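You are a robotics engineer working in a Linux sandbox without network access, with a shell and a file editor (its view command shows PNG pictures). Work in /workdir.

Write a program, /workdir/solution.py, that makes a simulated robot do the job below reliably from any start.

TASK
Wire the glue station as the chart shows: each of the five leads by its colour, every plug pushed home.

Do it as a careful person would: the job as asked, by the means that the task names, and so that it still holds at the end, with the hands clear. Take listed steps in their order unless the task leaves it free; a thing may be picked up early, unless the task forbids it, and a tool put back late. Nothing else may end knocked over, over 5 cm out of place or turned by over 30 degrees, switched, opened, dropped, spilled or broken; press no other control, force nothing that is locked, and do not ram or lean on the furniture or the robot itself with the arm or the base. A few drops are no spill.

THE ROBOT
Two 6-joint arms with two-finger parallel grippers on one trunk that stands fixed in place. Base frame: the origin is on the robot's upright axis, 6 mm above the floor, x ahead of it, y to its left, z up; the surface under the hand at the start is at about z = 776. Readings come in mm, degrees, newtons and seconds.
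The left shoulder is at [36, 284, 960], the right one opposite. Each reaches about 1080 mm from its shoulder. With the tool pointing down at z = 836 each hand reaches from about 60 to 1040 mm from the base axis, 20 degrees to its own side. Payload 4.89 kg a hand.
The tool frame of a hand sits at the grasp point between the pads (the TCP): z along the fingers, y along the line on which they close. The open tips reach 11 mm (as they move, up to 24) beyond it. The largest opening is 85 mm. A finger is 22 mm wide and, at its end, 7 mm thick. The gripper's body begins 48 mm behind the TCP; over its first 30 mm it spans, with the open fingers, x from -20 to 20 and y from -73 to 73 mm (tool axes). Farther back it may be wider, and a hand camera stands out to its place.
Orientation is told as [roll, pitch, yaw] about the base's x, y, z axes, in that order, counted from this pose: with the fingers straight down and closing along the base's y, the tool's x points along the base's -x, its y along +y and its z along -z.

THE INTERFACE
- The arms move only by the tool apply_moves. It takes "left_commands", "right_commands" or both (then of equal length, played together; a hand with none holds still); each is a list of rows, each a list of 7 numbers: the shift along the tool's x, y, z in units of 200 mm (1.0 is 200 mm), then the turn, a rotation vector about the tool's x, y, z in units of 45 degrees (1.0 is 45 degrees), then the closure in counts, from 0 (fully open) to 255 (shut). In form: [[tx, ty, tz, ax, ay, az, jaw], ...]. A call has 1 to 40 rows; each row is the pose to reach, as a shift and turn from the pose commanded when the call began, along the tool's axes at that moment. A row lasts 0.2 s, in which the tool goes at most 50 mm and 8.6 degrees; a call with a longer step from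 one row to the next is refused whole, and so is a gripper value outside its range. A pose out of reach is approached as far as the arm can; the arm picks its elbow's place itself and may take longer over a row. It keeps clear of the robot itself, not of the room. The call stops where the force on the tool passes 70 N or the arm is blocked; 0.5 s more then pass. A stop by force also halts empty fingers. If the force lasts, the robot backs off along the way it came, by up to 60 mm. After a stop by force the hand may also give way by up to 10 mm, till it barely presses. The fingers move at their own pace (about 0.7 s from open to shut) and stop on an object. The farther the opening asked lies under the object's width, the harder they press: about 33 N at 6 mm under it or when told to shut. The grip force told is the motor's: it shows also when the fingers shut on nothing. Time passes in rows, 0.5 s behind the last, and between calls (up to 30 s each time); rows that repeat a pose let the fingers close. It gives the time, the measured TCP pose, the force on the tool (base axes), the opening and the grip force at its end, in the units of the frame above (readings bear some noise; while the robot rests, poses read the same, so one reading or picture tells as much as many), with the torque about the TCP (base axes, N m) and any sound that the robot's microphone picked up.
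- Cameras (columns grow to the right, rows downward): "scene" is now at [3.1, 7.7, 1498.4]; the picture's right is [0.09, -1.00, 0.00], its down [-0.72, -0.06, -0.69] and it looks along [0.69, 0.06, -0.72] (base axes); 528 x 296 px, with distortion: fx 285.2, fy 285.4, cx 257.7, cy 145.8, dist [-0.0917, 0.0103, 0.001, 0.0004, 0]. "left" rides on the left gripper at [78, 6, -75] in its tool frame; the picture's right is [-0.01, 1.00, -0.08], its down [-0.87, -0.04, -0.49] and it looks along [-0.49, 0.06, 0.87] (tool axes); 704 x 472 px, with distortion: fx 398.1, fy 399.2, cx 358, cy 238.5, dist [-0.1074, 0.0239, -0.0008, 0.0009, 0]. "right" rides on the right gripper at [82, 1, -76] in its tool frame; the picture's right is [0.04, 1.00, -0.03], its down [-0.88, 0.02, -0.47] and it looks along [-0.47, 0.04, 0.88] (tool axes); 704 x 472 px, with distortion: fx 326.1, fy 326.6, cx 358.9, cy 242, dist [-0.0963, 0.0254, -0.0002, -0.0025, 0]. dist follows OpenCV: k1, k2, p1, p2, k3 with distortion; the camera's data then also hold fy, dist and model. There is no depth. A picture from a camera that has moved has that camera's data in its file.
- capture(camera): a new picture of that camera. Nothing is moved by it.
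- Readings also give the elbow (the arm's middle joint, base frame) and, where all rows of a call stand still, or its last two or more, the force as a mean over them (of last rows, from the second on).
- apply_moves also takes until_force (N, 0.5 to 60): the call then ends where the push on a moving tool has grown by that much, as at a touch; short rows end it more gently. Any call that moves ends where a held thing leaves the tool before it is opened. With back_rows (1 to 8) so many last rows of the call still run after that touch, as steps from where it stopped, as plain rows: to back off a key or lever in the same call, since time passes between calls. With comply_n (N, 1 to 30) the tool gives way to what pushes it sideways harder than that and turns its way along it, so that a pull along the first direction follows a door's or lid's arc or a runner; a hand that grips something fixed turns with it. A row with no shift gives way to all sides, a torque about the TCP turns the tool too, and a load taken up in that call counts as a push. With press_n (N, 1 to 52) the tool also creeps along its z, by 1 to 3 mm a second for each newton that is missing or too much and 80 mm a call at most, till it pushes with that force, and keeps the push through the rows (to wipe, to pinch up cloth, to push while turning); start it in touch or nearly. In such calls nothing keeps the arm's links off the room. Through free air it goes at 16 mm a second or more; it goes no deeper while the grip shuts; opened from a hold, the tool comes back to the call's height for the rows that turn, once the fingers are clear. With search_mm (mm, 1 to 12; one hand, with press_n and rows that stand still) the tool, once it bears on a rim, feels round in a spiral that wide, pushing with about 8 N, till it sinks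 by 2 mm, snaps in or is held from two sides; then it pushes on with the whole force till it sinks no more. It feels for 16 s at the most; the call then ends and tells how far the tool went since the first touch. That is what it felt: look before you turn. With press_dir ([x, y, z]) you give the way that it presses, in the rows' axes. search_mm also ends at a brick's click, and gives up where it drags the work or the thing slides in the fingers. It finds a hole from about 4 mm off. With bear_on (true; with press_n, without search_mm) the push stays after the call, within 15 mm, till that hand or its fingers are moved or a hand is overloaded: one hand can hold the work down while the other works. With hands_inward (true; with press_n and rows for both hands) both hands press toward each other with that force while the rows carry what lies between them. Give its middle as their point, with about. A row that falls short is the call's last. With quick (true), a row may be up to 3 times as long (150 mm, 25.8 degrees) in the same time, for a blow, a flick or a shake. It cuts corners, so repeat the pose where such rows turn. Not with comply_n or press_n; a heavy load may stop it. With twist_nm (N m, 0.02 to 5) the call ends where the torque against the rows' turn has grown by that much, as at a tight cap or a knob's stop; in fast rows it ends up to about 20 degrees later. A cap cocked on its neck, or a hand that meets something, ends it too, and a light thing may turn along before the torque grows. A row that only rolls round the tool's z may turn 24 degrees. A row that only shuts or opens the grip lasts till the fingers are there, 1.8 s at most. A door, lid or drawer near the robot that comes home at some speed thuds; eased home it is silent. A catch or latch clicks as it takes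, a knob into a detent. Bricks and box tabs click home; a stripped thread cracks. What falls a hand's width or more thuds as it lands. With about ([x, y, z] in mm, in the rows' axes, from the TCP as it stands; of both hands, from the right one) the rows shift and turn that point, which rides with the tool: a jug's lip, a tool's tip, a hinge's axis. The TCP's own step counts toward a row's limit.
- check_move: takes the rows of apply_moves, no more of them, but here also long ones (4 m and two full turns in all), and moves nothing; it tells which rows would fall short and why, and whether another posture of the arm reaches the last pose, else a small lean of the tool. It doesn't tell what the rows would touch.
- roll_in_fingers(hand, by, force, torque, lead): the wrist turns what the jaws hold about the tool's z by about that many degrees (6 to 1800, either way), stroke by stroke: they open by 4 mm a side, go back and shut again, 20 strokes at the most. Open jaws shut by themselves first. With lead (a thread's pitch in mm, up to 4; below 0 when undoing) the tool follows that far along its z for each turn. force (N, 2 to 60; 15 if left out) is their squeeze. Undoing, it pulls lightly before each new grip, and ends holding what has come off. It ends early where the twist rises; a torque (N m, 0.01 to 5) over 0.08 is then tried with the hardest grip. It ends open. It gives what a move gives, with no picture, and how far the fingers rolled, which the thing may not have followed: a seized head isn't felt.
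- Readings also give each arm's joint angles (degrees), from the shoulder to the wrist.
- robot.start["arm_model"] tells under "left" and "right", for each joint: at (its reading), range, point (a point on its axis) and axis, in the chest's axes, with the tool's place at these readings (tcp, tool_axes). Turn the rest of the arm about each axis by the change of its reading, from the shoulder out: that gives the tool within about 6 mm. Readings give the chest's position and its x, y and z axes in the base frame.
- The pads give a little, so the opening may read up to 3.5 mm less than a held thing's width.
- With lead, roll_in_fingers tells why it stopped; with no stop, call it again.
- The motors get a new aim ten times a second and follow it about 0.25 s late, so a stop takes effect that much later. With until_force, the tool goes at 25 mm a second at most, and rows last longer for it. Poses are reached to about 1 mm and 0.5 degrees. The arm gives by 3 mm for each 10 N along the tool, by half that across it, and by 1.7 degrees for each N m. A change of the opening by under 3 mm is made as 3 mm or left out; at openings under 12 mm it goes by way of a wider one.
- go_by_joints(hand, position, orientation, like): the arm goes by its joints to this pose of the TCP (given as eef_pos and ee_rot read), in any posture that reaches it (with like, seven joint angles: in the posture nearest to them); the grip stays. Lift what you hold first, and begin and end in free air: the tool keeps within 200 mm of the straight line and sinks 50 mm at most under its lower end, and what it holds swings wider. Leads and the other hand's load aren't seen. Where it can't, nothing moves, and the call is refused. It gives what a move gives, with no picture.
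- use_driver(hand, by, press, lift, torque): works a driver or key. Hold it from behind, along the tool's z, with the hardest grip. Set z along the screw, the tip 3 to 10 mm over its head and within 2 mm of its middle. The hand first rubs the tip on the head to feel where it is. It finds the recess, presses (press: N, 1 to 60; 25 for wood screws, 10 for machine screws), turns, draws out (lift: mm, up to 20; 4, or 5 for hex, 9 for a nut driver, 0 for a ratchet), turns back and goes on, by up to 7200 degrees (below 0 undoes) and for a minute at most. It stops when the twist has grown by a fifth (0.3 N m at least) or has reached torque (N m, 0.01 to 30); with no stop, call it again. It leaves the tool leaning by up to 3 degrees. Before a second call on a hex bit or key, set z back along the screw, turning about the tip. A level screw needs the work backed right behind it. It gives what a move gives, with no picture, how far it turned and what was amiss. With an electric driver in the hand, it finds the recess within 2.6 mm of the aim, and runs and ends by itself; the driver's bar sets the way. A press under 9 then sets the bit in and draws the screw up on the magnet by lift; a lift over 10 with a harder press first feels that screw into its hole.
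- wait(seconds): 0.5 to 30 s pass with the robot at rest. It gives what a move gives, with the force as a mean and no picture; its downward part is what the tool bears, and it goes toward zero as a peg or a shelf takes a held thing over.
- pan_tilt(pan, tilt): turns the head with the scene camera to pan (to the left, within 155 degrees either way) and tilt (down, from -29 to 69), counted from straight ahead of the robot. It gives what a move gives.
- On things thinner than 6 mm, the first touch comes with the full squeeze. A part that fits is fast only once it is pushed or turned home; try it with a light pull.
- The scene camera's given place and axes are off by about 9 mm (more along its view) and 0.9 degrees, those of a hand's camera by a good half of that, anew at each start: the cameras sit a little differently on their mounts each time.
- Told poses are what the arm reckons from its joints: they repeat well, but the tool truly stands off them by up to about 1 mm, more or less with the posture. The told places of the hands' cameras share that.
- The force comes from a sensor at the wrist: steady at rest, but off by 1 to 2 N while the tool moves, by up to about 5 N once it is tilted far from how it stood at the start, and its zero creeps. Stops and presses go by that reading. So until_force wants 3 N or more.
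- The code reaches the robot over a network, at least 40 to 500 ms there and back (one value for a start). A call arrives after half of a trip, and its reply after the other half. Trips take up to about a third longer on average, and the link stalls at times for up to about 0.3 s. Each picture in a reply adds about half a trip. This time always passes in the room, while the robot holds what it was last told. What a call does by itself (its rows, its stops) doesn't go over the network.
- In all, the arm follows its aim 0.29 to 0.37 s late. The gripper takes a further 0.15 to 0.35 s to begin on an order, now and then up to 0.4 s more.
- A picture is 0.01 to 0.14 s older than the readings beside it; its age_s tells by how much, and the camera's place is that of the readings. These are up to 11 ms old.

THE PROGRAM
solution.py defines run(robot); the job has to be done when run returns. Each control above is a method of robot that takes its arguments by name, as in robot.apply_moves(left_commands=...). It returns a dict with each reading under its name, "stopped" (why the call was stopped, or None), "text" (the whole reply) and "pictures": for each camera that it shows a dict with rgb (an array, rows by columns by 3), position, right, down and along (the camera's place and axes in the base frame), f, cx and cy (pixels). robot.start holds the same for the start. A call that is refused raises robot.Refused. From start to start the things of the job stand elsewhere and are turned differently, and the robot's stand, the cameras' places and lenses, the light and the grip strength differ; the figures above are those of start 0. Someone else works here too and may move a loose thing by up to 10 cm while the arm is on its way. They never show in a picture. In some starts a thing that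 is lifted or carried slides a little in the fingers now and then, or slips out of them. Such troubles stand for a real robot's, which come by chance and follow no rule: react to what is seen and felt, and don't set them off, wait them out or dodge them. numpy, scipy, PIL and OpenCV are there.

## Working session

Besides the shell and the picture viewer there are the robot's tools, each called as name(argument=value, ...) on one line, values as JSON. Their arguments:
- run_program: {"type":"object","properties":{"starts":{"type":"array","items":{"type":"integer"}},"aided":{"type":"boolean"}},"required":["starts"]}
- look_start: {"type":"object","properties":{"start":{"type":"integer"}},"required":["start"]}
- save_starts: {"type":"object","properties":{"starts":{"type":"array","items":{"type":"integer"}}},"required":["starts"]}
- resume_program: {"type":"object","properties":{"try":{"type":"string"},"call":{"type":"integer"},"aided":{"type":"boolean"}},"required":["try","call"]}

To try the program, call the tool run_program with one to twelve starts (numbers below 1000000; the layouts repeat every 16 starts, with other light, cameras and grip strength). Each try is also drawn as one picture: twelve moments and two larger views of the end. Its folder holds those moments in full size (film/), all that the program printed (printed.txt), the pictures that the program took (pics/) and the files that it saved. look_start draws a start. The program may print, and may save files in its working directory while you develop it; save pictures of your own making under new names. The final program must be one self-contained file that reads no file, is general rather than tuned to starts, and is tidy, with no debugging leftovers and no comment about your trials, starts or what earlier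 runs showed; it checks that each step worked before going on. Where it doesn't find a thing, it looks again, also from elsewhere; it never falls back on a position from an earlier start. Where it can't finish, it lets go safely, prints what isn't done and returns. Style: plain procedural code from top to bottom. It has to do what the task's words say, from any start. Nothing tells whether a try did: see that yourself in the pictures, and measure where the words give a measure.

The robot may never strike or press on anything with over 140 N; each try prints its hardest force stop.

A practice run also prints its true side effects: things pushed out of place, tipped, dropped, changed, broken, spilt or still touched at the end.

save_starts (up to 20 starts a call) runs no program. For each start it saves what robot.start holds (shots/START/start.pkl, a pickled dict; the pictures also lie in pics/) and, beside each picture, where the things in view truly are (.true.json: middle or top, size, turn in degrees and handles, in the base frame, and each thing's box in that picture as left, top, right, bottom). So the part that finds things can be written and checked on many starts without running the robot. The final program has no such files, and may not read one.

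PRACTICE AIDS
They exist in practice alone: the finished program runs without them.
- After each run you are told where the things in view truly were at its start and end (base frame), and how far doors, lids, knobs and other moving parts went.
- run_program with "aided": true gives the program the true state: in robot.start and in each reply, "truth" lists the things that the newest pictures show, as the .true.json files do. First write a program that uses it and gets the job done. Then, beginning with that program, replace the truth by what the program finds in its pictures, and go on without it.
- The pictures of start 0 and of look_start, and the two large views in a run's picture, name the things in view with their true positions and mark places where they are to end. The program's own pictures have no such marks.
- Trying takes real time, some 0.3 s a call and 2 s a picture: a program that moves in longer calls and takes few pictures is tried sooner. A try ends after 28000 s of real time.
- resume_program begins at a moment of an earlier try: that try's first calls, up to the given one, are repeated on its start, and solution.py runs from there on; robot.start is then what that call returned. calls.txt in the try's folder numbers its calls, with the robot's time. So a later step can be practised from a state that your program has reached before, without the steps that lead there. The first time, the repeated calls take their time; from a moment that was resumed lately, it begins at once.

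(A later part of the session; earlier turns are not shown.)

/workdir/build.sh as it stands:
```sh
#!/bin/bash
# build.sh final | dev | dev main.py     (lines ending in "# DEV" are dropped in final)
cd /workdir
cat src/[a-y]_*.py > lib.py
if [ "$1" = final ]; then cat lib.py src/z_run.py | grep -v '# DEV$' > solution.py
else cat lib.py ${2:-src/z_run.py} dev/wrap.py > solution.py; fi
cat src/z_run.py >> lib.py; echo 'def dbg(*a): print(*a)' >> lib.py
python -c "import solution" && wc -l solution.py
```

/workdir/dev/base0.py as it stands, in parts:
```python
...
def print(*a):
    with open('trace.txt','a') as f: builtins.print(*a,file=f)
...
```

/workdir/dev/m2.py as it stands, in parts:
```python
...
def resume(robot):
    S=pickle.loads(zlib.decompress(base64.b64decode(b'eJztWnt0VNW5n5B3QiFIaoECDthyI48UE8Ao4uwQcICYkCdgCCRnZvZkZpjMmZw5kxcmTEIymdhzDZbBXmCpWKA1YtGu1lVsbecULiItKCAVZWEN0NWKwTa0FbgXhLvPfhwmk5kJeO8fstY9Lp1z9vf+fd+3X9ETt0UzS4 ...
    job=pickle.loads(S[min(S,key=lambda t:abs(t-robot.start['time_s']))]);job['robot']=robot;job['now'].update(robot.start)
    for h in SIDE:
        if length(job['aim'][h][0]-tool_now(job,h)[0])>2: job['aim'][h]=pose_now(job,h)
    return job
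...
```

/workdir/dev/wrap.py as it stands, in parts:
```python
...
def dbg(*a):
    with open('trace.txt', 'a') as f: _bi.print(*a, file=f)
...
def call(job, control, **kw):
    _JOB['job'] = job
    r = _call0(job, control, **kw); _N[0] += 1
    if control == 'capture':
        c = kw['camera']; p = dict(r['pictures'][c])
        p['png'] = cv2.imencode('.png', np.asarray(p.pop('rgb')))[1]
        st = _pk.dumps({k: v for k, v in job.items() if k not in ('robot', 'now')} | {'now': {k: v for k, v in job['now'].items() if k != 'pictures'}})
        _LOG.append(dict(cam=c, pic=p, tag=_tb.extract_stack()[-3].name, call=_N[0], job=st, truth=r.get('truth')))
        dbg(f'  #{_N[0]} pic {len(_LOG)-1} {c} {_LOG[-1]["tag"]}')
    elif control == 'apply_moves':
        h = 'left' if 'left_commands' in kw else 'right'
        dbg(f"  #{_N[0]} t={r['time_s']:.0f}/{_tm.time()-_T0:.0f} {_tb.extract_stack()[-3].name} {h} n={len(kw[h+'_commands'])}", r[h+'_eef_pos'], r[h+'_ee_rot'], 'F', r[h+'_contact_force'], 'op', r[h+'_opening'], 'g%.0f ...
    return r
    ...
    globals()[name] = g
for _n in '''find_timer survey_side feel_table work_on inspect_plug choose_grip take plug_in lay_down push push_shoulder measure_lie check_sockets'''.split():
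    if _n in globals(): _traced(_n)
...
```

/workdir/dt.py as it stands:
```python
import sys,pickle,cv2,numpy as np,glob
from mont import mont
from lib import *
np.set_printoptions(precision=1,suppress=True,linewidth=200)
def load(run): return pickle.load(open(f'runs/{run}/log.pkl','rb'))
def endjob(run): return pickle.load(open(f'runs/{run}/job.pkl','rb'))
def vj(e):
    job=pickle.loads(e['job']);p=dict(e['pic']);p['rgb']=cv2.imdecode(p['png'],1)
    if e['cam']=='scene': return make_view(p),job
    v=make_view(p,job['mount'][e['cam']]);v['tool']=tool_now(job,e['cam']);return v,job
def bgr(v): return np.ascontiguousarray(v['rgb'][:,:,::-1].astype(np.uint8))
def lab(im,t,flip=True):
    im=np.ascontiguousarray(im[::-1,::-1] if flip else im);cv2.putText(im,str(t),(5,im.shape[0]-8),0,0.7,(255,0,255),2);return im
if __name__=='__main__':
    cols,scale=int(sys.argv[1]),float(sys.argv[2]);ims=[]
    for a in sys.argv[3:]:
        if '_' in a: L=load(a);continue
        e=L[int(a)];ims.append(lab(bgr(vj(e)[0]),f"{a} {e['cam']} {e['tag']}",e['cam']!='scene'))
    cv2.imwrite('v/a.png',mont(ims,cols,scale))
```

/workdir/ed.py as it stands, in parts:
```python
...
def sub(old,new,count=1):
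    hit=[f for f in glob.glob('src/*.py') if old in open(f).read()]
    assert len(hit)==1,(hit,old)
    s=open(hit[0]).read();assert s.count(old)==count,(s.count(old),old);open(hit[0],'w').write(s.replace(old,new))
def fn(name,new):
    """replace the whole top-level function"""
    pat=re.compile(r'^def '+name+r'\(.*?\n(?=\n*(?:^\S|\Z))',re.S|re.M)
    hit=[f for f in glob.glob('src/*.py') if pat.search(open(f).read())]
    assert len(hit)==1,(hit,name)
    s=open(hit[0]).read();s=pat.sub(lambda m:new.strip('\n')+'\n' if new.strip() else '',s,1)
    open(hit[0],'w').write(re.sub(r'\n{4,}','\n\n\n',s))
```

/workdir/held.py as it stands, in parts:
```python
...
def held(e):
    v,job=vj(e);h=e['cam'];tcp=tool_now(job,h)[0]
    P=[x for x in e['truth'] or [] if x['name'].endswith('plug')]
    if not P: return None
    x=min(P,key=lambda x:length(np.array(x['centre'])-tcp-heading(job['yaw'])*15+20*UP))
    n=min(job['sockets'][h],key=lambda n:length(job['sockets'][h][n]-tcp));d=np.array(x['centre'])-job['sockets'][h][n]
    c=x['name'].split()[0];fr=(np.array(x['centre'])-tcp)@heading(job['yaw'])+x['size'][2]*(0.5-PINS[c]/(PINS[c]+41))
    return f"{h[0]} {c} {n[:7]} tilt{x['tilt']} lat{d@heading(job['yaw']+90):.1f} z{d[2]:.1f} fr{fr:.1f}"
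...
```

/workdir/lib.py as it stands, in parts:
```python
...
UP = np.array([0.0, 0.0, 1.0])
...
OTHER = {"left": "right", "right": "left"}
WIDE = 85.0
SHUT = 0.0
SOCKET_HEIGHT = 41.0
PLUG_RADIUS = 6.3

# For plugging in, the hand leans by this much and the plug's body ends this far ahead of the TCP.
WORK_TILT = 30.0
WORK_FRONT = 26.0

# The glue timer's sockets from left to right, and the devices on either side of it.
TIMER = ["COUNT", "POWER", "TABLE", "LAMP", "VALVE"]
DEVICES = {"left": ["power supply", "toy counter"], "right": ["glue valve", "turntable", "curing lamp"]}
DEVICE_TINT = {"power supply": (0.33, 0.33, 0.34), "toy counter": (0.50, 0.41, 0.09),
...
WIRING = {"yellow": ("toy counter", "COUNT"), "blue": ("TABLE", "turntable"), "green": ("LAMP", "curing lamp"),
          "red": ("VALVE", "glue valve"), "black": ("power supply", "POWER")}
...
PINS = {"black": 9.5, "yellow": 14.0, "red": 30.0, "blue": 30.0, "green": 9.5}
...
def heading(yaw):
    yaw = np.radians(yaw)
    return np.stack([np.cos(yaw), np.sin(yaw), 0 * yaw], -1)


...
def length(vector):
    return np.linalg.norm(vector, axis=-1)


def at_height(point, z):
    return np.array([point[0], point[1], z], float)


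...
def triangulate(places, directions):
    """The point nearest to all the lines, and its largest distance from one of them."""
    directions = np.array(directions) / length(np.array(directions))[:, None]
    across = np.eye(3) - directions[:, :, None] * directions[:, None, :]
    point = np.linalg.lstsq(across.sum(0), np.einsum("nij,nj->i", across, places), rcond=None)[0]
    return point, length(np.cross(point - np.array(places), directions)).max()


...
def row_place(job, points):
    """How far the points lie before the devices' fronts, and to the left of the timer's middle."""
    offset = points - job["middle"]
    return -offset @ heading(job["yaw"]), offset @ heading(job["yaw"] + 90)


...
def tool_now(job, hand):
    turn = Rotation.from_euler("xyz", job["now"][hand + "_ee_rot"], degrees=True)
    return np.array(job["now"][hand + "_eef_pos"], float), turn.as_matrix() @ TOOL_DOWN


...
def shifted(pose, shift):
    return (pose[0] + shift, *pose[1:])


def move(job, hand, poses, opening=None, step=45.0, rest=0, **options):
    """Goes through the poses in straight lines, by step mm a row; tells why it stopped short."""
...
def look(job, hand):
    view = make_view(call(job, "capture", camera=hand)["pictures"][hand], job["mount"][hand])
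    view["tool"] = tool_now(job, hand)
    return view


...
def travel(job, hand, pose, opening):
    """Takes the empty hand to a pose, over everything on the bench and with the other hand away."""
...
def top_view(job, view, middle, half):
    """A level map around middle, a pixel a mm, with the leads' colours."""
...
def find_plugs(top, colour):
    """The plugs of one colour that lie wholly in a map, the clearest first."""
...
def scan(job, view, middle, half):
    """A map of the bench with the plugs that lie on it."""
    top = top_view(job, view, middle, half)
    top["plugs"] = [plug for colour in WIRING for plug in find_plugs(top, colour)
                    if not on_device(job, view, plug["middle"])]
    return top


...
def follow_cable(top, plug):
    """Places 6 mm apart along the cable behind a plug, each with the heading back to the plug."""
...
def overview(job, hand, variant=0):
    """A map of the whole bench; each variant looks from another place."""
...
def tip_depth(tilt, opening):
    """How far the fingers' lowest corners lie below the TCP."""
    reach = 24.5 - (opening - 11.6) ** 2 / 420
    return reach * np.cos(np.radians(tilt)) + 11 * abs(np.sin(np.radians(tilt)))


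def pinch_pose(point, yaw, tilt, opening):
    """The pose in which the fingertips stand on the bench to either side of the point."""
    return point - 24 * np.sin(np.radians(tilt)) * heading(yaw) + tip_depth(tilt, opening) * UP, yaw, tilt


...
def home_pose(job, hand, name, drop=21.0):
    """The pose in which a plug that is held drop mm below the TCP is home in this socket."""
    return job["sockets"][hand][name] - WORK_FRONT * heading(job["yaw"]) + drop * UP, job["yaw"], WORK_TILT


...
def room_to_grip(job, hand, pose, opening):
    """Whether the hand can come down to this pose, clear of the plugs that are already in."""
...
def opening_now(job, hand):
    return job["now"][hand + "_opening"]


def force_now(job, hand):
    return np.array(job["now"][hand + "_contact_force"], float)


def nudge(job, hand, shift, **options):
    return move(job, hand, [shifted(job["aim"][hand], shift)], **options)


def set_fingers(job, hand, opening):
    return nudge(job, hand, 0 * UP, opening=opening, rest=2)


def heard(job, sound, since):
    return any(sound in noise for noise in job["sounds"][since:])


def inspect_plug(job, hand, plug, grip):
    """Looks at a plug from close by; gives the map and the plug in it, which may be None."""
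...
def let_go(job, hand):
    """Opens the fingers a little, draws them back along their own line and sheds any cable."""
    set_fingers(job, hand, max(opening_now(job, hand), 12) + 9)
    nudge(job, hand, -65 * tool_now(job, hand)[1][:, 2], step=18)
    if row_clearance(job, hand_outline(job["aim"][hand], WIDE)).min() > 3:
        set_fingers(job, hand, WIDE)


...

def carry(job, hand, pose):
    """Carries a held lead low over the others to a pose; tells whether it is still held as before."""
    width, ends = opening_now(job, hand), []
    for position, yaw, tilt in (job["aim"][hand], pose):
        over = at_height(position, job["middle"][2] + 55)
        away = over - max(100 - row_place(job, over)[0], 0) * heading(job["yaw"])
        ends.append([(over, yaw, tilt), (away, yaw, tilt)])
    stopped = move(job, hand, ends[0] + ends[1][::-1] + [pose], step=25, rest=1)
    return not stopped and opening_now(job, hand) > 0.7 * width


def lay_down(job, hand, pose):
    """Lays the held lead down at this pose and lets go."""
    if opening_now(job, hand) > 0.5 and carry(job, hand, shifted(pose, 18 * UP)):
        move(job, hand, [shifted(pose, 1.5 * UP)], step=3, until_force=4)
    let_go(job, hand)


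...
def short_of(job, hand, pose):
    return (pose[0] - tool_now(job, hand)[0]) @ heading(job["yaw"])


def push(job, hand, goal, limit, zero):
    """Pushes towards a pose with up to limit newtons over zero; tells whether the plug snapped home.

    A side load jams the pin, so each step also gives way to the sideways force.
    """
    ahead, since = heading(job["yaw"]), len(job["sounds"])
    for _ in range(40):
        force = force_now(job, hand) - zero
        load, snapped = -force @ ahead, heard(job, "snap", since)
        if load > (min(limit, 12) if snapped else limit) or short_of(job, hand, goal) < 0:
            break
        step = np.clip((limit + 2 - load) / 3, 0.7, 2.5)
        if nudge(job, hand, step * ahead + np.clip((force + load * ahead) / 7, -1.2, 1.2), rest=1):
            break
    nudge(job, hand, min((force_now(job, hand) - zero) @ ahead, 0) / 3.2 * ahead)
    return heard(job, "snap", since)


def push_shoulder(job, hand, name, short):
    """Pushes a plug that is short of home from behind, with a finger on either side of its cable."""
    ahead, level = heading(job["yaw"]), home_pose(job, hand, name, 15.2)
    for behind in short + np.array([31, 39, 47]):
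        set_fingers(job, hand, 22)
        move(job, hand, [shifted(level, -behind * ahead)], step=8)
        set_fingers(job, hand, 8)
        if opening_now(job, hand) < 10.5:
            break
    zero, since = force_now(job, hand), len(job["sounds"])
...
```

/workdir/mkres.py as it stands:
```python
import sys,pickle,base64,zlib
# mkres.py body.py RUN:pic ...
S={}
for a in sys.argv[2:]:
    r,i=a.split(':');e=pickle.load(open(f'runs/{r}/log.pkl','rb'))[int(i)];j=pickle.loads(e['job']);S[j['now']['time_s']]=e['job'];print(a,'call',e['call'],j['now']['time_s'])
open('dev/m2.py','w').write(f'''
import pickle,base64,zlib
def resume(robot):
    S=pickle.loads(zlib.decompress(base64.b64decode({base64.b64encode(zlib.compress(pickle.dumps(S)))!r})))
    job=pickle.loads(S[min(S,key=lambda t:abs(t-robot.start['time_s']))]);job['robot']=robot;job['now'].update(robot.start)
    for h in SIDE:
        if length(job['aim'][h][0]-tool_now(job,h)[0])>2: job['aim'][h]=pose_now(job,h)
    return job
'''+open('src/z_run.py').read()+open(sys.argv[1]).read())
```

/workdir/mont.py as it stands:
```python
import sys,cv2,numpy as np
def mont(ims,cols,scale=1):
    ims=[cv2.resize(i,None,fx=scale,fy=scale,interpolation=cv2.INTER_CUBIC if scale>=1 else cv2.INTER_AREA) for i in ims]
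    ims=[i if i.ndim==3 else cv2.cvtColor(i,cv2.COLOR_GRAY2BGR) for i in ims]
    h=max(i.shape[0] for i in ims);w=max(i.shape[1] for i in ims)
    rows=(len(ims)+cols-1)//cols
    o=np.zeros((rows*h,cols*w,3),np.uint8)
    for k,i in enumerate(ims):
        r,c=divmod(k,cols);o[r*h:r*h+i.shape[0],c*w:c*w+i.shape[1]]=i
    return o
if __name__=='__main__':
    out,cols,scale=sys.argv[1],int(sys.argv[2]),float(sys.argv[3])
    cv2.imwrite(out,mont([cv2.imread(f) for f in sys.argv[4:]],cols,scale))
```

View /workdir/v/a.png

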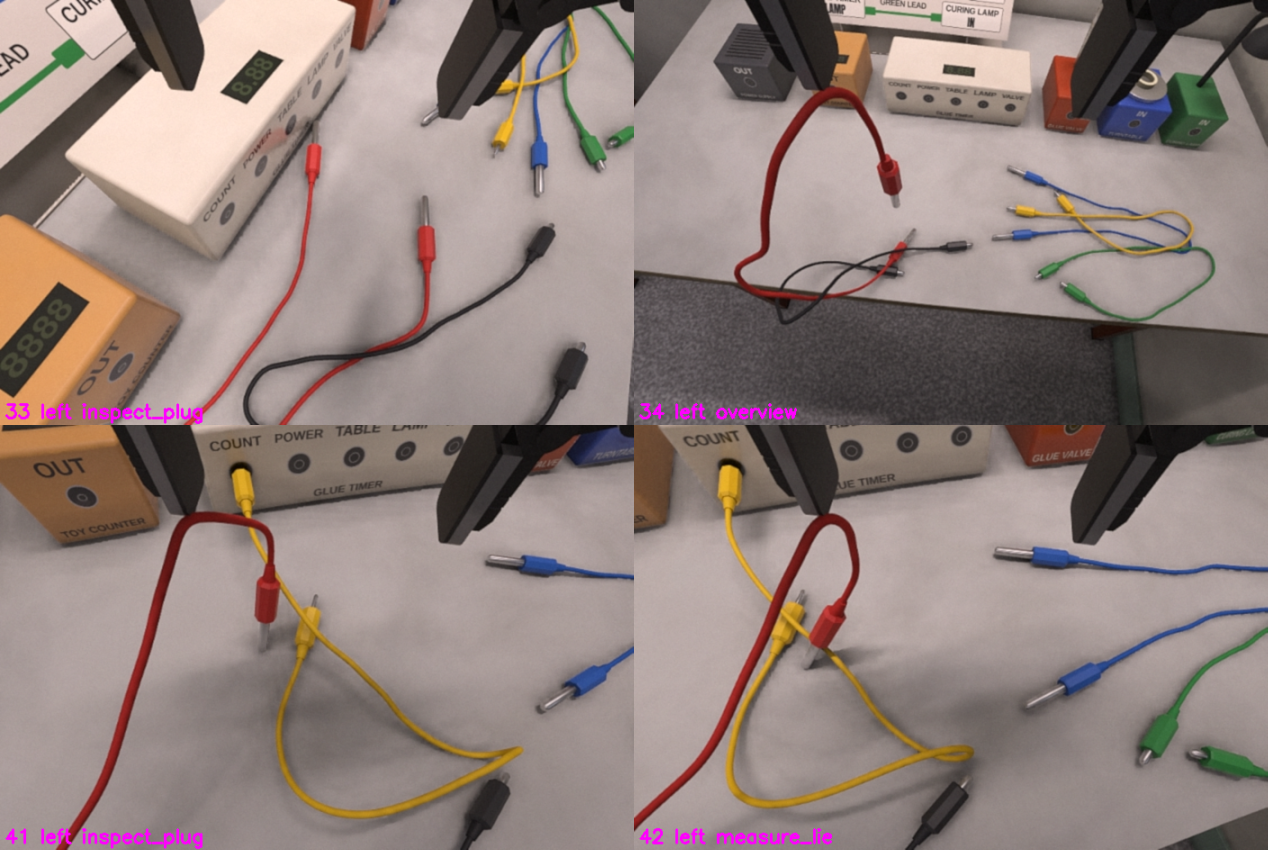

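```bash
cd /workdir
sed -i "s/'op', r\[h+'_opening'\], /'op', r[h+'_opening'], 'g%.0f' % r[h+'_grip_force'], /" dev/wrap.py
cat > dev/b.py <<'E'

def run(robot):
    job=resume(robot);hand=job['hand']
    def see():
        top = scan(job, look(job, hand), np.array([549,-220,job['table'][hand]+6.3]), (170, 170))
        P=[p for p in top['plugs'] if p['colour']=='blue']
        dbg('R truth',[x['centre'] for x in job['now']['truth'] if x['name']=='blue plug'],[(p['middle'],round(p['yaw'])) for p in P]);return P
    above=job['aim'][hand]
    for tilt in (0,30):
      plug=see()[0]
      pose=pinch_pose(at_height(plug['middle'],job['table'][hand]),plug['yaw'],tilt,17)
      travel(job,hand,shifted(pose,17*UP),17)
      for k in range(4):
        move(job,hand,[shifted(pose,-5*UP)],step=2.5,until_force=4)
        early=job['aim'][hand][0][2]-pose[0][2];dbg('R early',round(early,1),force_now(job,hand))
        if early<2: break
        nudge(job,hand,-3*UP,rest=1);dbg('R pressed',force_now(job,hand),round(tool_now(job,hand)[0][2]-pose[0][2],1))
        nudge(job,hand,-1*UP,opening=37,rest=2);dbg('R opened',force_now(job,hand),round(tool_now(job,hand)[0][2]-pose[0][2],1),opening_now(job,hand))
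        move(job,hand,[shifted(pose,17*UP)]);set_fingers(job,hand,17);look(job,hand)
      let_go(job,hand);travel(job,hand,above,WIDE)
    see()
E
python mkres.py dev/b.py 013_start2:53 && bash build.sh dev dev/m2.py
```

```text
013_start2:53 call 227 357.7
1301 solution.py
```

resume_program(try="013_start2", call=227, aided=true)

```text
start 2: the program ran to its end; ended at 397 s after 27 calls; force stops 0; side effects: none; picture: runs/016_start2/film.png
truly, at the start (base frame, mm): black lead middle [579.0, 205.0, 706.0]; black plug middle [547.0, 73.0, 710.0], turned -126.0 degrees; black plug middle [659.0, 67.0, 710.0], turned -154.0 degrees; yellow lead middle [748.0, -393.0, 707.0]; yellow plug middle [727.0, -258.0, 710.0], turned 52.0 degrees; yellow plug middle [761.0, -241.0, 710.0], turned 26.0 degrees; red lead middle [721.0, 14.0, 706.0]; red plug middle [709.0, -141.0, 710.0], turned 15.0 degrees; red plug middle [769.0, -137.0, 710.0], turned -42.0 degrees; blue lead middle [692.0, -299.0, 706.0]; blue plug middle [639.0, -149.0, 710.0], turned -96.0 degrees; blue plug middle [676.0, -140.0, 710.0], turned -66.0 degrees; green lead middle [483.0, -480.0, 706.0]; green plug middle [470.0, -335.0, 710.0], turned -48.0 degrees; green plug middle [553.0, -346.0, 710.0], turned 14.0 degrees
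truly, at the end (base frame, mm): black lead middle [577.0, 206.0, 706.0]; black plug middle [547.0, 73.0, 710.0], turned -129.0 degrees; black plug middle [655.0, 66.0, 710.0], turned 179.0 degrees; yellow lead middle [664.0, -70.0, 721.0]; yellow plug middle [795.0, 39.0, 742.0], turned 58.0 degrees; yellow plug middle [782.0, -82.0, 742.0], turned 3.0 degrees; red lead middle [586.0, 13.0, 711.0]; red plug middle [698.0, -138.0, 710.0], turned -140.0 degrees; red plug middle [623.0, -37.0, 711.0], turned -73.0 degrees; blue lead middle [450.0, -327.0, 705.0]; blue plug middle [556.0, -215.0, 710.0], turned 123.0 degrees; blue plug middle [529.0, -191.0, 710.0], turned 142.0 degrees; green lead middle [481.0, -480.0, 706.0]; green plug middle [470.0, -335.0, 710.0], turned -44.0 degrees; green plug middle [553.0, -346.0, 710.0], turned 173.0 degrees
```

```bash
cd /workdir && grep -E '^R|Error' runs/016_start2/trace.txt; python dt.py 3 0.7 016_start2 0 1 2 -3 -2 -1
```

```text
R truth [[556.0, -215.0, 710.0], [543.0, -205.0, 710.0]] [(array([ 549.6, -219.1,  710.2]), 37), (array([ 537. , -209.6,  710.2]), 40), (array([ 450. , -335.5,  710.2]), -111)]
R early 11.8 [ 0.3 -0.5  0.3]
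R pressed [-1.  -1.7  7.1] 11.6
R opened [-0.4 -1.   6.2] 10.3 36.7
R early 9.6 [ 0.1 -0.4  0. ]
R pressed [ 0.4 -1.6  4.9] 8.7
R opened [ 0.9 -1.3  2.5] 6.7 37.1
R early 0.1 [ 0.  -0.4  0.9]
R truth [[556.0, -215.0, 710.0], [530.0, -192.0, 710.0]] [(array([ 548.7, -218.7,  710.2]), 29), (array([ 524.7, -198.4,  710.2]), 50), (array([ 455.3, -319.3,  710.2]), -96)]
R early -0.0 [-1.3  1.2  0.3]
R truth [[556.0, -215.0, 710.0], [529.0, -191.0, 710.0]] [(array([ 549. , -218.8,  710.2]), 29), (array([ 523.6, -197.3,  710.2]), 52), (array([ 453.2, -317.8,  710.2]), -117)]
```

View /workdir/v/a.png

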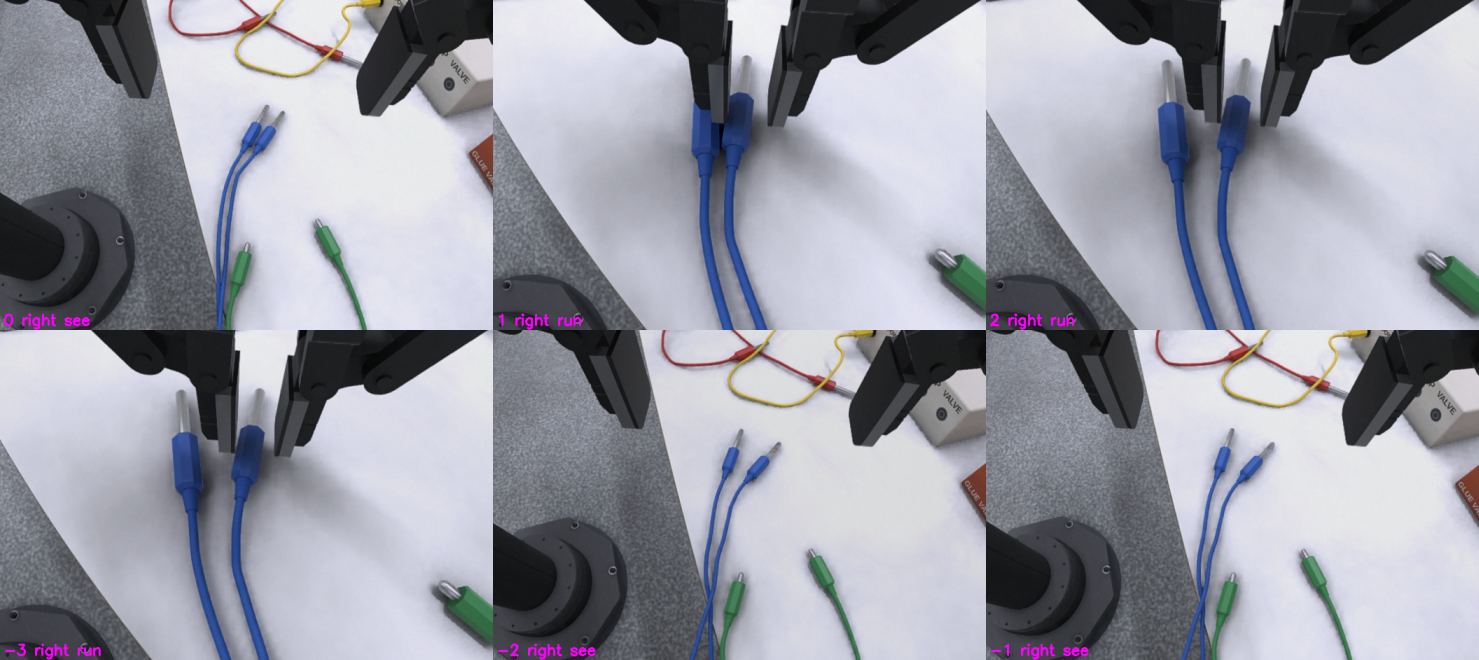

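```bash
cd /workdir
cat > dev/b.py <<'E'

def run(robot):
    job=resume(robot);hand=job['hand']
    A=np.array([heading(job['yaw']),heading(job['yaw']+90),UP]);ahead=A[0]
    tcp=tool_now(job,hand)[0]
    name=min(job['sockets'][hand],key=lambda n:length(job['sockets'][hand][n]-tcp));S=job['sockets'][hand][name]
    colour=[c for c in WIRING if name in WIRING[c]][0]
    aim=shifted(job['aim'][hand],(1.15*PINS[colour]+5)*ahead)
    f0=force_now(job,hand)
    def rd(tag):
        f=force_now(job,hand)-f0
        dbg('R',tag,A@(tool_now(job,hand)[0]-S),'F',A@f,opening_now(job,hand),job['now'][hand+'_grip_force'],job['sounds'][-1]);return A@f
    move(job, hand, [aim], step=2, until_force=5)
    push(job, hand, shifted(aim, 4 * ahead), 23, f0)
    short=short_of(job,hand,aim)
    level=home_pose(job, hand, name, 15.2)
    set_fingers(job, hand, 22)
    move(job, hand, [shifted(level, -(short+31) * ahead)], step=8,rest=1)
    f0=force_now(job,hand)
    set_fingers(job, hand, 8);rd('8')
    move(job, hand, [shifted(level, -14 * ahead)], step=2, until_force=4);rd('touch')
    set_fingers(job, hand, SHUT);rd('shut')
    dbg('R',push(job, hand, shifted(level, -14 * ahead), 50, f0));rd('in')
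    for i in range(12):
        nudge(job,hand,-1.2*ahead,rest=1);f=rd('pull')
        if (S-tool_now(job,hand)[0])@ahead>52 or 'pop' in job['sounds'][-1]: break
    dbg('R',push(job, hand, shifted(level, -14 * ahead), 50, f0));rd('in')
    let_go(job,hand)
    top=overview(job,hand)
    plug=[p for p in top['plugs'] if p['colour']=='green'][0]
    top,plug=inspect_plug(job,hand,plug,dict(point=plug['middle'],yaw=plug['yaw'],back=0))
    point,yaw=follow_cable(top,plug)[5]
    pose=pinch_pose(at_height(point,job['table'][hand]),yaw,0,17)
    travel(job,hand,shifted(pose,17*UP),17)
    for o in (2,17,2,17,1,17): set_fingers(job,hand,o);o<9 and rd('air %g'%o)
    move(job,hand,[shifted(pose,-5*UP)],step=2.5,until_force=4);nudge(job,hand,0.7*UP)
    for o in (3,17,2,17,2,17,1): set_fingers(job,hand,o);o<9 and rd('cable %g'%o)
    let_go(job,hand)
E
python mkres.py dev/b.py 013_start2:38 && bash build.sh dev dev/m2.py; sed -n 1,75p src/e_sockets.py
```

```text
013_start2:38 call 110 181.3
1318 solution.py

# ---------------------------------------------------------------- seeing the sockets

def five_spots(view, z):
    """Five dark spots in an evenly spaced row, left to right, as points at the height z."""
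    grey = np.log(view["grey"] + 15)
    strength = np.zeros_like(grey)
    for size in (2.2, 3.0, 4.2, 6.0, 8.5):
        dy, dx = np.gradient(cv2.GaussianBlur(grey, (0, 0), size))
        (dyy, dxy), dxx = np.gradient(dy), np.gradient(dx, axis=1)
        strength = np.maximum(strength, size ** 2 * ((dxx + dyy) / 2 - np.hypot((dxx - dyy) / 2, dxy)))
    rows, columns = np.nonzero((strength == ndimage.maximum_filter(strength, 9)) & (strength > 0.07))
    order = np.argsort(-strength[rows, columns])[:80]
    if len(order) < 5:
        return None
    weight = strength[rows, columns][order]
    direction = rays(view, np.c_[columns, rows][order])
    spots = view["place"] + direction * (z - view["place"][2]) / np.minimum(direction[:, 2:], -1e-3)
    angle = np.linspace(0, 2 * np.pi, 16, endpoint=False)
    around = spots[:, None] + 15 * np.c_[0 * angle, np.cos(angle), np.sin(angle)]
    smooth = cv2.GaussianBlur(grey, (0, 0), 1.0)
    contrast = np.sort(sample(smooth, project(view, around)), 1)[:, 2] - smooth[rows, columns][order]
    weight = np.clip(contrast, 0, weight)
    best, found = 0.05, None
    for first, last in itertools.permutations(spots, 2):
        span = first - last
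        if 110 < span[1] < 260 and abs(span[0]) < 0.7 * span[1]:
            gaps = length(np.linspace(first, last, 5)[:, None] - spots)
            chosen = gaps.argmin(1)
            score = weight[chosen].min() * (1 - (gaps.min(1).max() / (0.025 * length(span))) ** 2)
            if score > best:
                best, found = score, spots[chosen]
    return found


def timer_from(sightings):
    """The timer's sockets from the three sightings that agree best, or None."""
    best, found = 28.0, None
    for three in itertools.combinations(sightings, 3):
        places, spots = (np.array(part) for part in zip(*three))
        fits = [triangulate(places, spots[:, number] - places) for number in range(5)]
        points = np.array([point for point, _ in fits])
        error = max(miss for _, miss in fits) + np.ptp(points[:, 2])
        if error < best and np.ptp(places[:, 1]) > 300 and 130 < length(points[0] - points[4]) < 230:
            best, found = error, points
    return found


def ring_scores(view, middle, yaw, width, height):
    """Points of an upright face around middle, how much each looks like a socket, and its radius."""
    u, z = np.meshgrid(np.arange(-width - 11, width + 11.1, 0.5), np.arange(-height - 11, height + 11.1, 0.5))
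    points = middle + u[..., None] * heading(yaw + 90) + z[..., None] * UP
    face = cv2.GaussianBlur(np.log(sample(view["grey"], project(view, points)) + 10), (0, 0), 0.8)
    dz, du = np.gradient(face)
    unit = in_sight(view, points) / (np.hypot(du, dz) + 0.02)
    x, y = np.meshgrid(np.arange(-11, 11.1, 0.5), np.arange(-11, 11.1, 0.5))
    reach, radii, scores = np.hypot(x, y) + 1e-6, np.arange(6.5, 10.1, 0.5), []
    for radius in radii:
        ring = np.exp(-((reach - radius) / 0.4) ** 2)
        scores.append(sum(cv2.matchTemplate(np.float32(slope * unit), np.float32(ring * way / reach / ring.sum()),
                                            cv2.TM_CCORR) for slope, way in ((du, x), (dz, y))))
    return points[22:-22, 22:-22], np.max(scores, 0), radii[np.argmax(scores, 0)]


def socket_pixel(view, guess, yaw):
    """The pixel of the socket's middle near guess, fitted to its rim; None if it does not show."""
    sight = guess - view["place"]
    if length(sight) > 420 or sight @ heading(yaw) < 0.4 * length(sight):
        return None
    angle = np.linspace(0, 2 * np.pi, 64, endpoint=False)
    spokes = np.outer(np.cos(angle), heading(yaw + 90)) + np.outer(np.sin(angle), UP)
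    if not in_sight(view, guess + 12 * spokes).all():
        return None
    points, scores, radii = ring_scores(view, guess, yaw, 10, 10)
    best = np.unravel_index(scores.argmax(), scores.shape)
```

resume_program(try="013_start2", call=110)

```text
start 2: the program crashed; ended at 248 s after 55 calls; force stops 0; side effects: none; picture: runs/017_start2/film.png
truly, at the start (base frame, mm): black lead middle [579.0, 205.0, 706.0]; black plug middle [547.0, 73.0, 710.0], turned -126.0 degrees; black plug middle [659.0, 67.0, 710.0], turned -154.0 degrees; yellow lead middle [748.0, -393.0, 707.0]; yellow plug middle [727.0, -258.0, 710.0], turned 52.0 degrees; yellow plug middle [761.0, -241.0, 710.0], turned 26.0 degrees; red lead middle [721.0, 14.0, 706.0]; red plug middle [709.0, -141.0, 710.0], turned 15.0 degrees; red plug middle [769.0, -137.0, 710.0], turned -42.0 degrees; blue lead middle [692.0, -299.0, 706.0]; blue plug middle [639.0, -149.0, 710.0], turned -96.0 degrees; blue plug middle [676.0, -140.0, 710.0], turned -66.0 degrees; green lead middle [483.0, -480.0, 706.0]; green plug middle [470.0, -335.0, 710.0], turned -48.0 degrees; green plug middle [553.0, -346.0, 710.0], turned 14.0 degrees
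truly, at the end (base frame, mm): black lead middle [577.0, 206.0, 706.0]; black plug middle [547.0, 73.0, 710.0], turned -129.0 degrees; black plug middle [655.0, 66.0, 710.0], turned 179.0 degrees; yellow lead middle [681.0, -138.0, 714.0]; yellow plug middle [799.0, 40.0, 742.0], turned 108.0 degrees; yellow plug middle [766.0, -241.0, 710.0], turned 166.0 degrees; red lead middle [586.0, 13.0, 711.0]; red plug middle [698.0, -138.0, 710.0], turned -140.0 degrees; red plug middle [623.0, -37.0, 711.0], turned -74.0 degrees; blue lead middle [686.0, -294.0, 708.0]; blue plug middle [637.0, -141.0, 710.0], turned -154.0 degrees; blue plug middle [674.0, -137.0, 710.0], turned 11.0 degrees; green lead middle [483.0, -480.0, 706.0]; green plug middle [470.0, -335.0, 710.0], turned -48.0 degrees; green plug middle [553.0, -346.0, 710.0], turned 14.0 degrees
Traceback (most recent call last):
  File "solution.py", line 1312, in run
    _run0(robot)
    ~~~~~^^^^^^^
  File "solution.py", line 1264, in run
    point,yaw=follow_cable(top,plug)[5]
              ~~~~~~~~~~~~~~~~~~~~~~^^^
IndexError: list index out of range
```

```bash
cd /workdir && grep -E '^R|Error' runs/017_start2/trace.txt
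```

```text
R 8 [-59.9  -0.4  15.6] F [-0.3 -0.2  0. ] 8.5 0.6 
R touch [-55.4  -0.3  15.3] F [-1.4 -0.1 -0.7] 8.5 0.1 
R shut [-55.6  -0.2  15.3] F [-1.   0.1  0. ] 6.5 21.0 
R True
R in [-49.9  -0.7  15. ] F [-3.7  2.6 -0.3] 6.5 21.5 
R pull [-49.9  -0.9  15.1] F [-1.2  2.4  0. ] 6.5 21.4 
R pull [-50.1  -1.1  15.2] F [3.8 2.6 0.2] 6.5 21.6 
R pull [-50.1  -1.1  15.2] F [ 6.   1.4 -0.2] 6.5 21.0 
R pull [-50.2  -1.4  15.4] F [ 9.4  3.5 -0.2] 6.5 21.6 
R pull [-50.2  -1.3  15.4] F [11.3  2.3  0.2] 6.5 21.3 
R pull [-50.3  -1.4  15.6] F [14.3  4.7  0.1] 6.5 21.4 
R pull [-50.4  -1.5  15.7] F [17.   5.2  0.1] 6.5 21.2 
R pull [-50.4  -1.5  15.7] F [20.   5.3  0.2] 6.5 21.2 
R pull [-50.5  -1.8  15.6] F [22.4  5.8  0.1] 6.5 21.7 
R pull [-51.8  -2.   16.1] F [23.6  5.   0.1] 6.1 21.0 
R pull [-53.4  -2.   16.6] F [24.3  4.8  0.1] 5.4 20.3 
R False
R in [-49.4  -0.9  16.8] F [-7.4  6.3 -0.8] 6.1 20.8 
IndexError: list index out of range
```

```bash
cd /workdir && cat ed.py
cat > e1.py <<'E'
from ed import *
sub('''WIDE = 85.0
SHUT = 0.0
''','''WIDE = 85.0
''')
fn('take','''def reach_down(job, hand, grip):
    """Lowers the fingertips beside a lead and rakes away what they land on; gives their height left."""
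    pose, opening = grip["pose"], grip["opening"]
    for strokes_left in (3, 2, 1, 0):
        move(job, hand, [shifted(pose, (3.5 if grip["kind"] == "body" else -5) * UP)], step=2.5, until_force=4)
        left = job["aim"][hand][0][2] - pose[0][2]
        if (left < (5.5 if grip["kind"] == "body" else 2.2) or not strokes_left
                or not room_to_grip(job, hand, pose, opening + 20)):
            return left
        nudge(job, hand, -3 * UP, rest=1)
        nudge(job, hand, -1 * UP, opening=opening + 20, rest=2)
        move(job, hand, [shifted(pose, (left + 12) * UP)])
        set_fingers(job, hand, opening)


def take(job, hand, grip):
    """Grips a lead on the bench; gives the TCP's height above the bench, or None if nothing is held."""
    job["tried"].append((grip["point"], grip["yaw"]))
    if travel(job, hand, shifted(grip["pose"], 24 * UP), grip["opening"]):
        return None
    left, depth = reach_down(job, hand, grip), 0.7 + tip_depth(grip["tilt"], 12)
    # Fingertips that stand higher than a plug's flanks would ride over it.
    if left < 6:
        # The fingers grow longer as they close, so they need a little room above what they touched.
        nudge(job, hand, (depth - tip_depth(grip["tilt"], grip["opening"])) * UP)
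        set_fingers(job, hand, 2 if grip["kind"] == "cable" else 9)
    if not holding(job, hand):
        let_go(job, hand)
        return None
    if grip["kind"] == "work":
        set_fingers(job, hand, 5)
    # A pin under another cable is drawn out from under it before it is lifted.
    drawn = shifted(job["aim"][hand], 2 * UP - grip["draw"] * heading(grip["yaw"] + grip["flip"]))
    if grip["draw"] and room_to_grip(job, hand, drawn, 13):
        move(job, hand, [drawn], until_force=SNAG)
    return depth + left * (abs(left) > 2)
''')
sub('''def force_now(job, hand):''','''def holding(job, hand):
    return job["now"][hand + "_grip_force"] > 4


def force_now(job, hand):''')
sub('''PLUG_RADIUS = 6.3
''','''PLUG_RADIUS = 6.3

# A carried lead that pulls with this many newtons has caught on something.
SNAG = 8.0
''')
fn('carry','''def carry(job, hand, pose):
    """Carries a held lead low over the others to a pose; tells whether it got there, held as before."""
    width, ends = opening_now(job, hand), []
    for position, yaw, tilt in (job["aim"][hand], pose):
        over = at_height(position, job["middle"][2] + 55)
        away = over - max(100 - row_place(job, over)[0], 0) * heading(job["yaw"])
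        ends.append([(over, yaw, tilt), (away, yaw, tilt)])
    stopped = move(job, hand, ends[0] + ends[1][::-1] + [pose], step=25, rest=1, until_force=SNAG)
    return not stopped and holding(job, hand) and opening_now(job, hand) > width - 3
''')
fn('lay_down','''def lay_down(job, hand, poses):
    """Lays the held lead down at the first of the poses that it can be carried to, and lets go."""
    for pose in filter(None, poses):
        if not holding(job, hand):
            break
        if carry(job, hand, shifted(pose, 18 * UP)):
            move(job, hand, [shifted(pose, 1.5 * UP)], step=3, until_force=4)
            break
    let_go(job, hand)
''')
fn('push','''def push(job, hand, goal, limit, zero):
    """Pushes towards a pose until the plug snaps home or the load is limit newtons over zero.

    A side load jams the pin, so each step also gives way to the sideways force.
    """
    ahead, since = heading(job["yaw"]), len(job["sounds"])
    for _ in range(40):
        force, way = force_now(job, hand) - zero, goal[0] - tool_now(job, hand)[0]
        load = -force @ ahead
        if load > (12 if heard(job, "snap", since) else limit) or way @ ahead < 0 or length(np.cross(way, ahead)) > 4.5:
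            break
        step = np.clip((limit + 2 - load) / 3, 0.7, 2.5)
        if nudge(job, hand, step * ahead + np.clip((force + load * ahead) / 7, -1.2, 1.2), rest=1):
            break


def ease_off(job, hand, zero):
    ahead = heading(job["yaw"])
    nudge(job, hand, min((force_now(job, hand) - zero) @ ahead, 0) / 3.2 * ahead)


def wiggle(job, hand, radius):
    """Takes the hand once round a small circle about the plug's axis, upwards first."""
    aim, aside = job["aim"][hand], heading(job["yaw"] + 90)
    ring = [shifted(aim, radius * (np.cos(turn) * UP + np.sin(turn) * aside)) for turn in np.radians(range(0, 361, 40))]
    move(job, hand, ring + [aim], step=2, rest=1)
''')
fn('push_shoulder','''def push_boot(job, hand, name, short, drop):
    """Takes a plug in its socket by the boot, where the fingers bear on its back, and pushes hard.

    Tells whether there was a plug to push.
    """
    ahead, level = heading(job["yaw"]), home_pose(job, hand, name, drop)
    goal, since = shifted(level, -14 * ahead), len(job["sounds"])
    for behind in short + np.array([31, 39, 47, 55]):
        set_fingers(job, hand, 22)
        move(job, hand, [shifted(level, -behind * ahead)], step=8)
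        set_fingers(job, hand, 8)
        if opening_now(job, hand) < 10.5:
            break
    zero = force_now(job, hand)
    if not move(job, hand, [goal], step=2, until_force=4):
        return False
    set_fingers(job, hand, 1)
    for limit, radius in ((42, 2), (46, 3.5), (52, 2.5), (55, 4.5)):
        push(job, hand, goal, limit, zero)
        if not heard(job, "snap", since):
            wiggle(job, hand, radius)
        if heard(job, "snap", since):
            break
    ease_off(job, hand, zero)
    return True
''')
fn('plug_in','''def find_hole(job, hand, colour, home):
    """Sets the held plug into the socket that it stands before; tells whether it went in."""
    ahead, aside = heading(job["yaw"]), heading(job["yaw"] + 90)
    clear = -(1.15 * PINS[colour] + 5) * ahead
    for up, left in ((0.7, 0), (3.5, 0), (-2.2, 0), (6, 0), (0.7, 2.7), (0.7, -2.7)):
        aim = shifted(home, up * UP + left * aside)
        move(job, hand, [shifted(aim, clear)], rest=1)
        look(job, hand)  # DEV
        zero, since = force_now(job, hand), len(job["sounds"])
        move(job, hand, [aim], step=2, until_force=5)
        push(job, hand, shifted(aim, 4 * ahead), 20, zero)
        ease_off(job, hand, zero)
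        # A pin that has found the hole resists a light pull.
        if heard(job, "snap", since) or nudge(job, hand, -6 * ahead, step=0.8, until_force=5):
            return True
        move(job, hand, [shifted(aim, clear)], step=8)
        if opening_now(job, hand) < 10:
            break
    return False


def plug_in(job, hand, colour, name, drop):
    """Pushes the held plug home in a socket and lets go; False if it never got into the hole."""
    home, since = home_pose(job, hand, name, drop), len(job["sounds"])
    if not (carry(job, hand, shifted(home, -(1.15 * PINS[colour] + 10) * heading(job["yaw"])))
            and find_hole(job, hand, colour, home)):
        return False
    short = max(short_of(job, hand, home), 0)
    if all(heard(job, "snap", since) or push_boot(job, hand, name, short, level) for level in BOOT_DROPS):
        job["done"].add(name)
        job["snapped"][name] = heard(job, "snap", since)
    let_go(job, hand)
    look(job, hand)  # DEV
    return True
''')
sub('''WORK_FRONT = 26.0
''','''WORK_FRONT = 26.0

# For a hard push the TCP stands this high above the socket; the later ones are for a plug that sits aslant.
BOOT_DROPS = (14.7, 12.5, 16.5)
''')
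E
python e1.py && grep -n SHUT src/*.py; cat > lie2.py <<'E'
from dt import *
import re,glob
for r in sys.argv[1:]:
    L=load(r)
    pic=0
    for l in open(f'runs/{r}/trace.txt'):
        m=re.search(r'pic (\d+) \w+ inspect',l)
        if m: pic=int(m[1])
        if l.startswith('measure_lie'):
            mid=np.array([float(x) for x in re.search(r'middle:\[(.*?)\]',l)[1].split()]);m=re.search(r'pitch:(\S+), raised:(-?[\d.]+)',l)
            c=re.search(r'colour:(\w+)',l)[1]
            x=min([x for x in L[pic]['truth'] if x['name']==c+' plug'],key=lambda x:length(np.array(x['centre'])-mid))
            if not(abs(float(m[1]))>0 or abs(x['tilt']-90)>1): continue
            eyes=[];S=[];i=pic
            while i==pic or L[i]['tag']=='measure_lie':
                v,job=vj(L[i]);P=[p for p in find_plugs(top_view(job,v,mid,(70,70)),c) if length(p['middle']-mid)<20];i+=1
                if P: eyes.append(v['place']);S.append(P[0])
            lines=np.array([s['middle'] for s in S])-eyes
            N=np.cross(lines,heading([s['yaw'] for s in S]));N/=length(N)[:,None]
            u,sv,vt=np.linalg.svd(N);p,miss=triangulate(np.array(eyes),lines)
            print(r[4:],pic,c[:3],'p',m[1],'true',90-x['tilt'],'n',i-pic,[f"{s['yaw']:.0f}/{s['score']:.2f}" for s in S],'res %.1f'%np.degrees(sv[-1]*(len(sv)>2)),'h %.1f miss %.1f'%(p[2]-mid[2],miss))
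E
python lie2.py $(ls runs | grep ^013)
```

```text
import re,glob
def sub(old,new,count=1):
    hit=[f for f in glob.glob('src/*.py') if old in open(f).read()]
    assert len(hit)==1,(hit,old)
    s=open(hit[0]).read();assert s.count(old)==count,(s.count(old),old);open(hit[0],'w').write(s.replace(old,new))
def fn(name,new):
    """replace the whole top-level function"""
    pat=re.compile(r'^def '+name+r'\(.*?\n(?=\n*(?:^\S|\Z))',re.S|re.M)
    hit=[f for f in glob.glob('src/*.py') if pat.search(open(f).read())]
    assert len(hit)==1,(hit,name)
    s=open(hit[0]).read();s=pat.sub(lambda m:new.strip('\n')+'\n' if new.strip() else '',s,1)
    open(hit[0],'w').write(re.sub(r'\n{4,}','\n\n\n',s))
start0 35 yel p 6.79 true 5 n 3 ['85/1.39', '82/1.38', '88/1.37'] res 0.7 h 2.0 miss 0.2
start0 41 yel p 0.00 true 3 n 3 ['-150/1.40', '-152/1.36', '-150/1.35'] res 0.4 h 0.8 miss 0.5
start1 41 yel p 2.77 true 1 n 3 ['122/1.40', '120/1.38', '123/1.38'] res 0.1 h -0.3 miss 0.3
start1 47 blu p 2.69 true 0 n 3 ['78/1.40', '77/1.39', '80/1.39'] res 0.6 h -0.2 miss 0.2
start1 105 bla p -4.19 true 0 n 3 ['104/1.05', '102/1.24'] res 0.0 h -1.0 miss 0.1
start1 113 bla p -6.74 true 0 n 3 ['112/1.17', '109/1.27'] res 0.0 h -1.2 miss 0.4
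start1 117 bla p -9.38 true 0 n 3 ['-29/1.10', '-20/1.04', '-29/1.01'] res 3.8 h 1.4 miss 3.0
start11 56 blu p 7.07 true 6 n 3 ['97/1.38', '94/1.39', '102/1.39'] res 0.5 h 1.7 miss 0.2
start11 70 red p 2.94 true 3 n 3 ['108/1.38', '107/1.38', '110/1.38'] res 0.4 h 0.7 miss 0.3
start15 42 yel p 2.96 true 4 n 3 ['-164/1.39', '-167/1.38', '-163/1.37'] res 0.5 h 1.3 miss 0.4
start15 80 red p 0.00 true -16 n 2 ['128/1.39'] res 0.0 h -527.4 miss 0.0
start15 89 red p -10.51 true -14 n 3 ['142/1.40', '144/1.39', '137/1.38'] res 0.3 h 3.8 miss 0.0
start15 93 red p -14.92 true -18 n 3 ['122/1.40', '122/1.39', '113/1.38'] res 1.6 h 5.0 miss 0.1
start2 71 red p -13.43 true 0 n 3 ['-50/1.32', '-38/1.30', '-50/1.37'] res 5.0 h 0.2 miss 1.0
start2 102 blu p 4.80 true 6 n 3 ['7/1.39', '3/1.39', '8/1.38'] res 1.0 h 1.7 miss 0.4
start3 57 blu p 4.27 true 5 n 3 ['-70/1.40', '-73/1.39', '-70/1.39'] res 0.5 h 0.2 miss 0.2
start3 65 blu p -10.72 true -13 n 3 ['113/1.40', '118/1.39', '108/1.40'] res 0.4 h 3.7 miss 0.3
start3 73 gre p 2.69 true 0 n 3 ['48/1.40', '46/1.39', '49/1.39'] res 0.3 h -0.3 miss 0.2
start3 79 gre p 2.71 true 0 n 3 ['45/1.40', '43/1.39', '46/1.40'] res 0.4 h -0.1 miss 0.3
start5 41 yel p -3.56 true 0 n 3 ['-11/1.28', '-22/1.24', '-28/1.21'] res 11.3 h 0.1 miss 1.8
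start5 77 red p 2.90 true 0 n 3 ['73/1.39', '71/1.39', '74/1.38'] res 0.7 h 1.7 miss 0.2
start5 83 bla p 5.47 true 6 n 3 ['-46/1.35', '-51/1.13', '-45/1.24'] res 0.9 h 0.0 miss 0.8
start5 91 bla p 2.76 true 4 n 3 ['76/1.35', '75/1.32', '78/1.12'] res 0.2 h 0.0 miss 1.5
```

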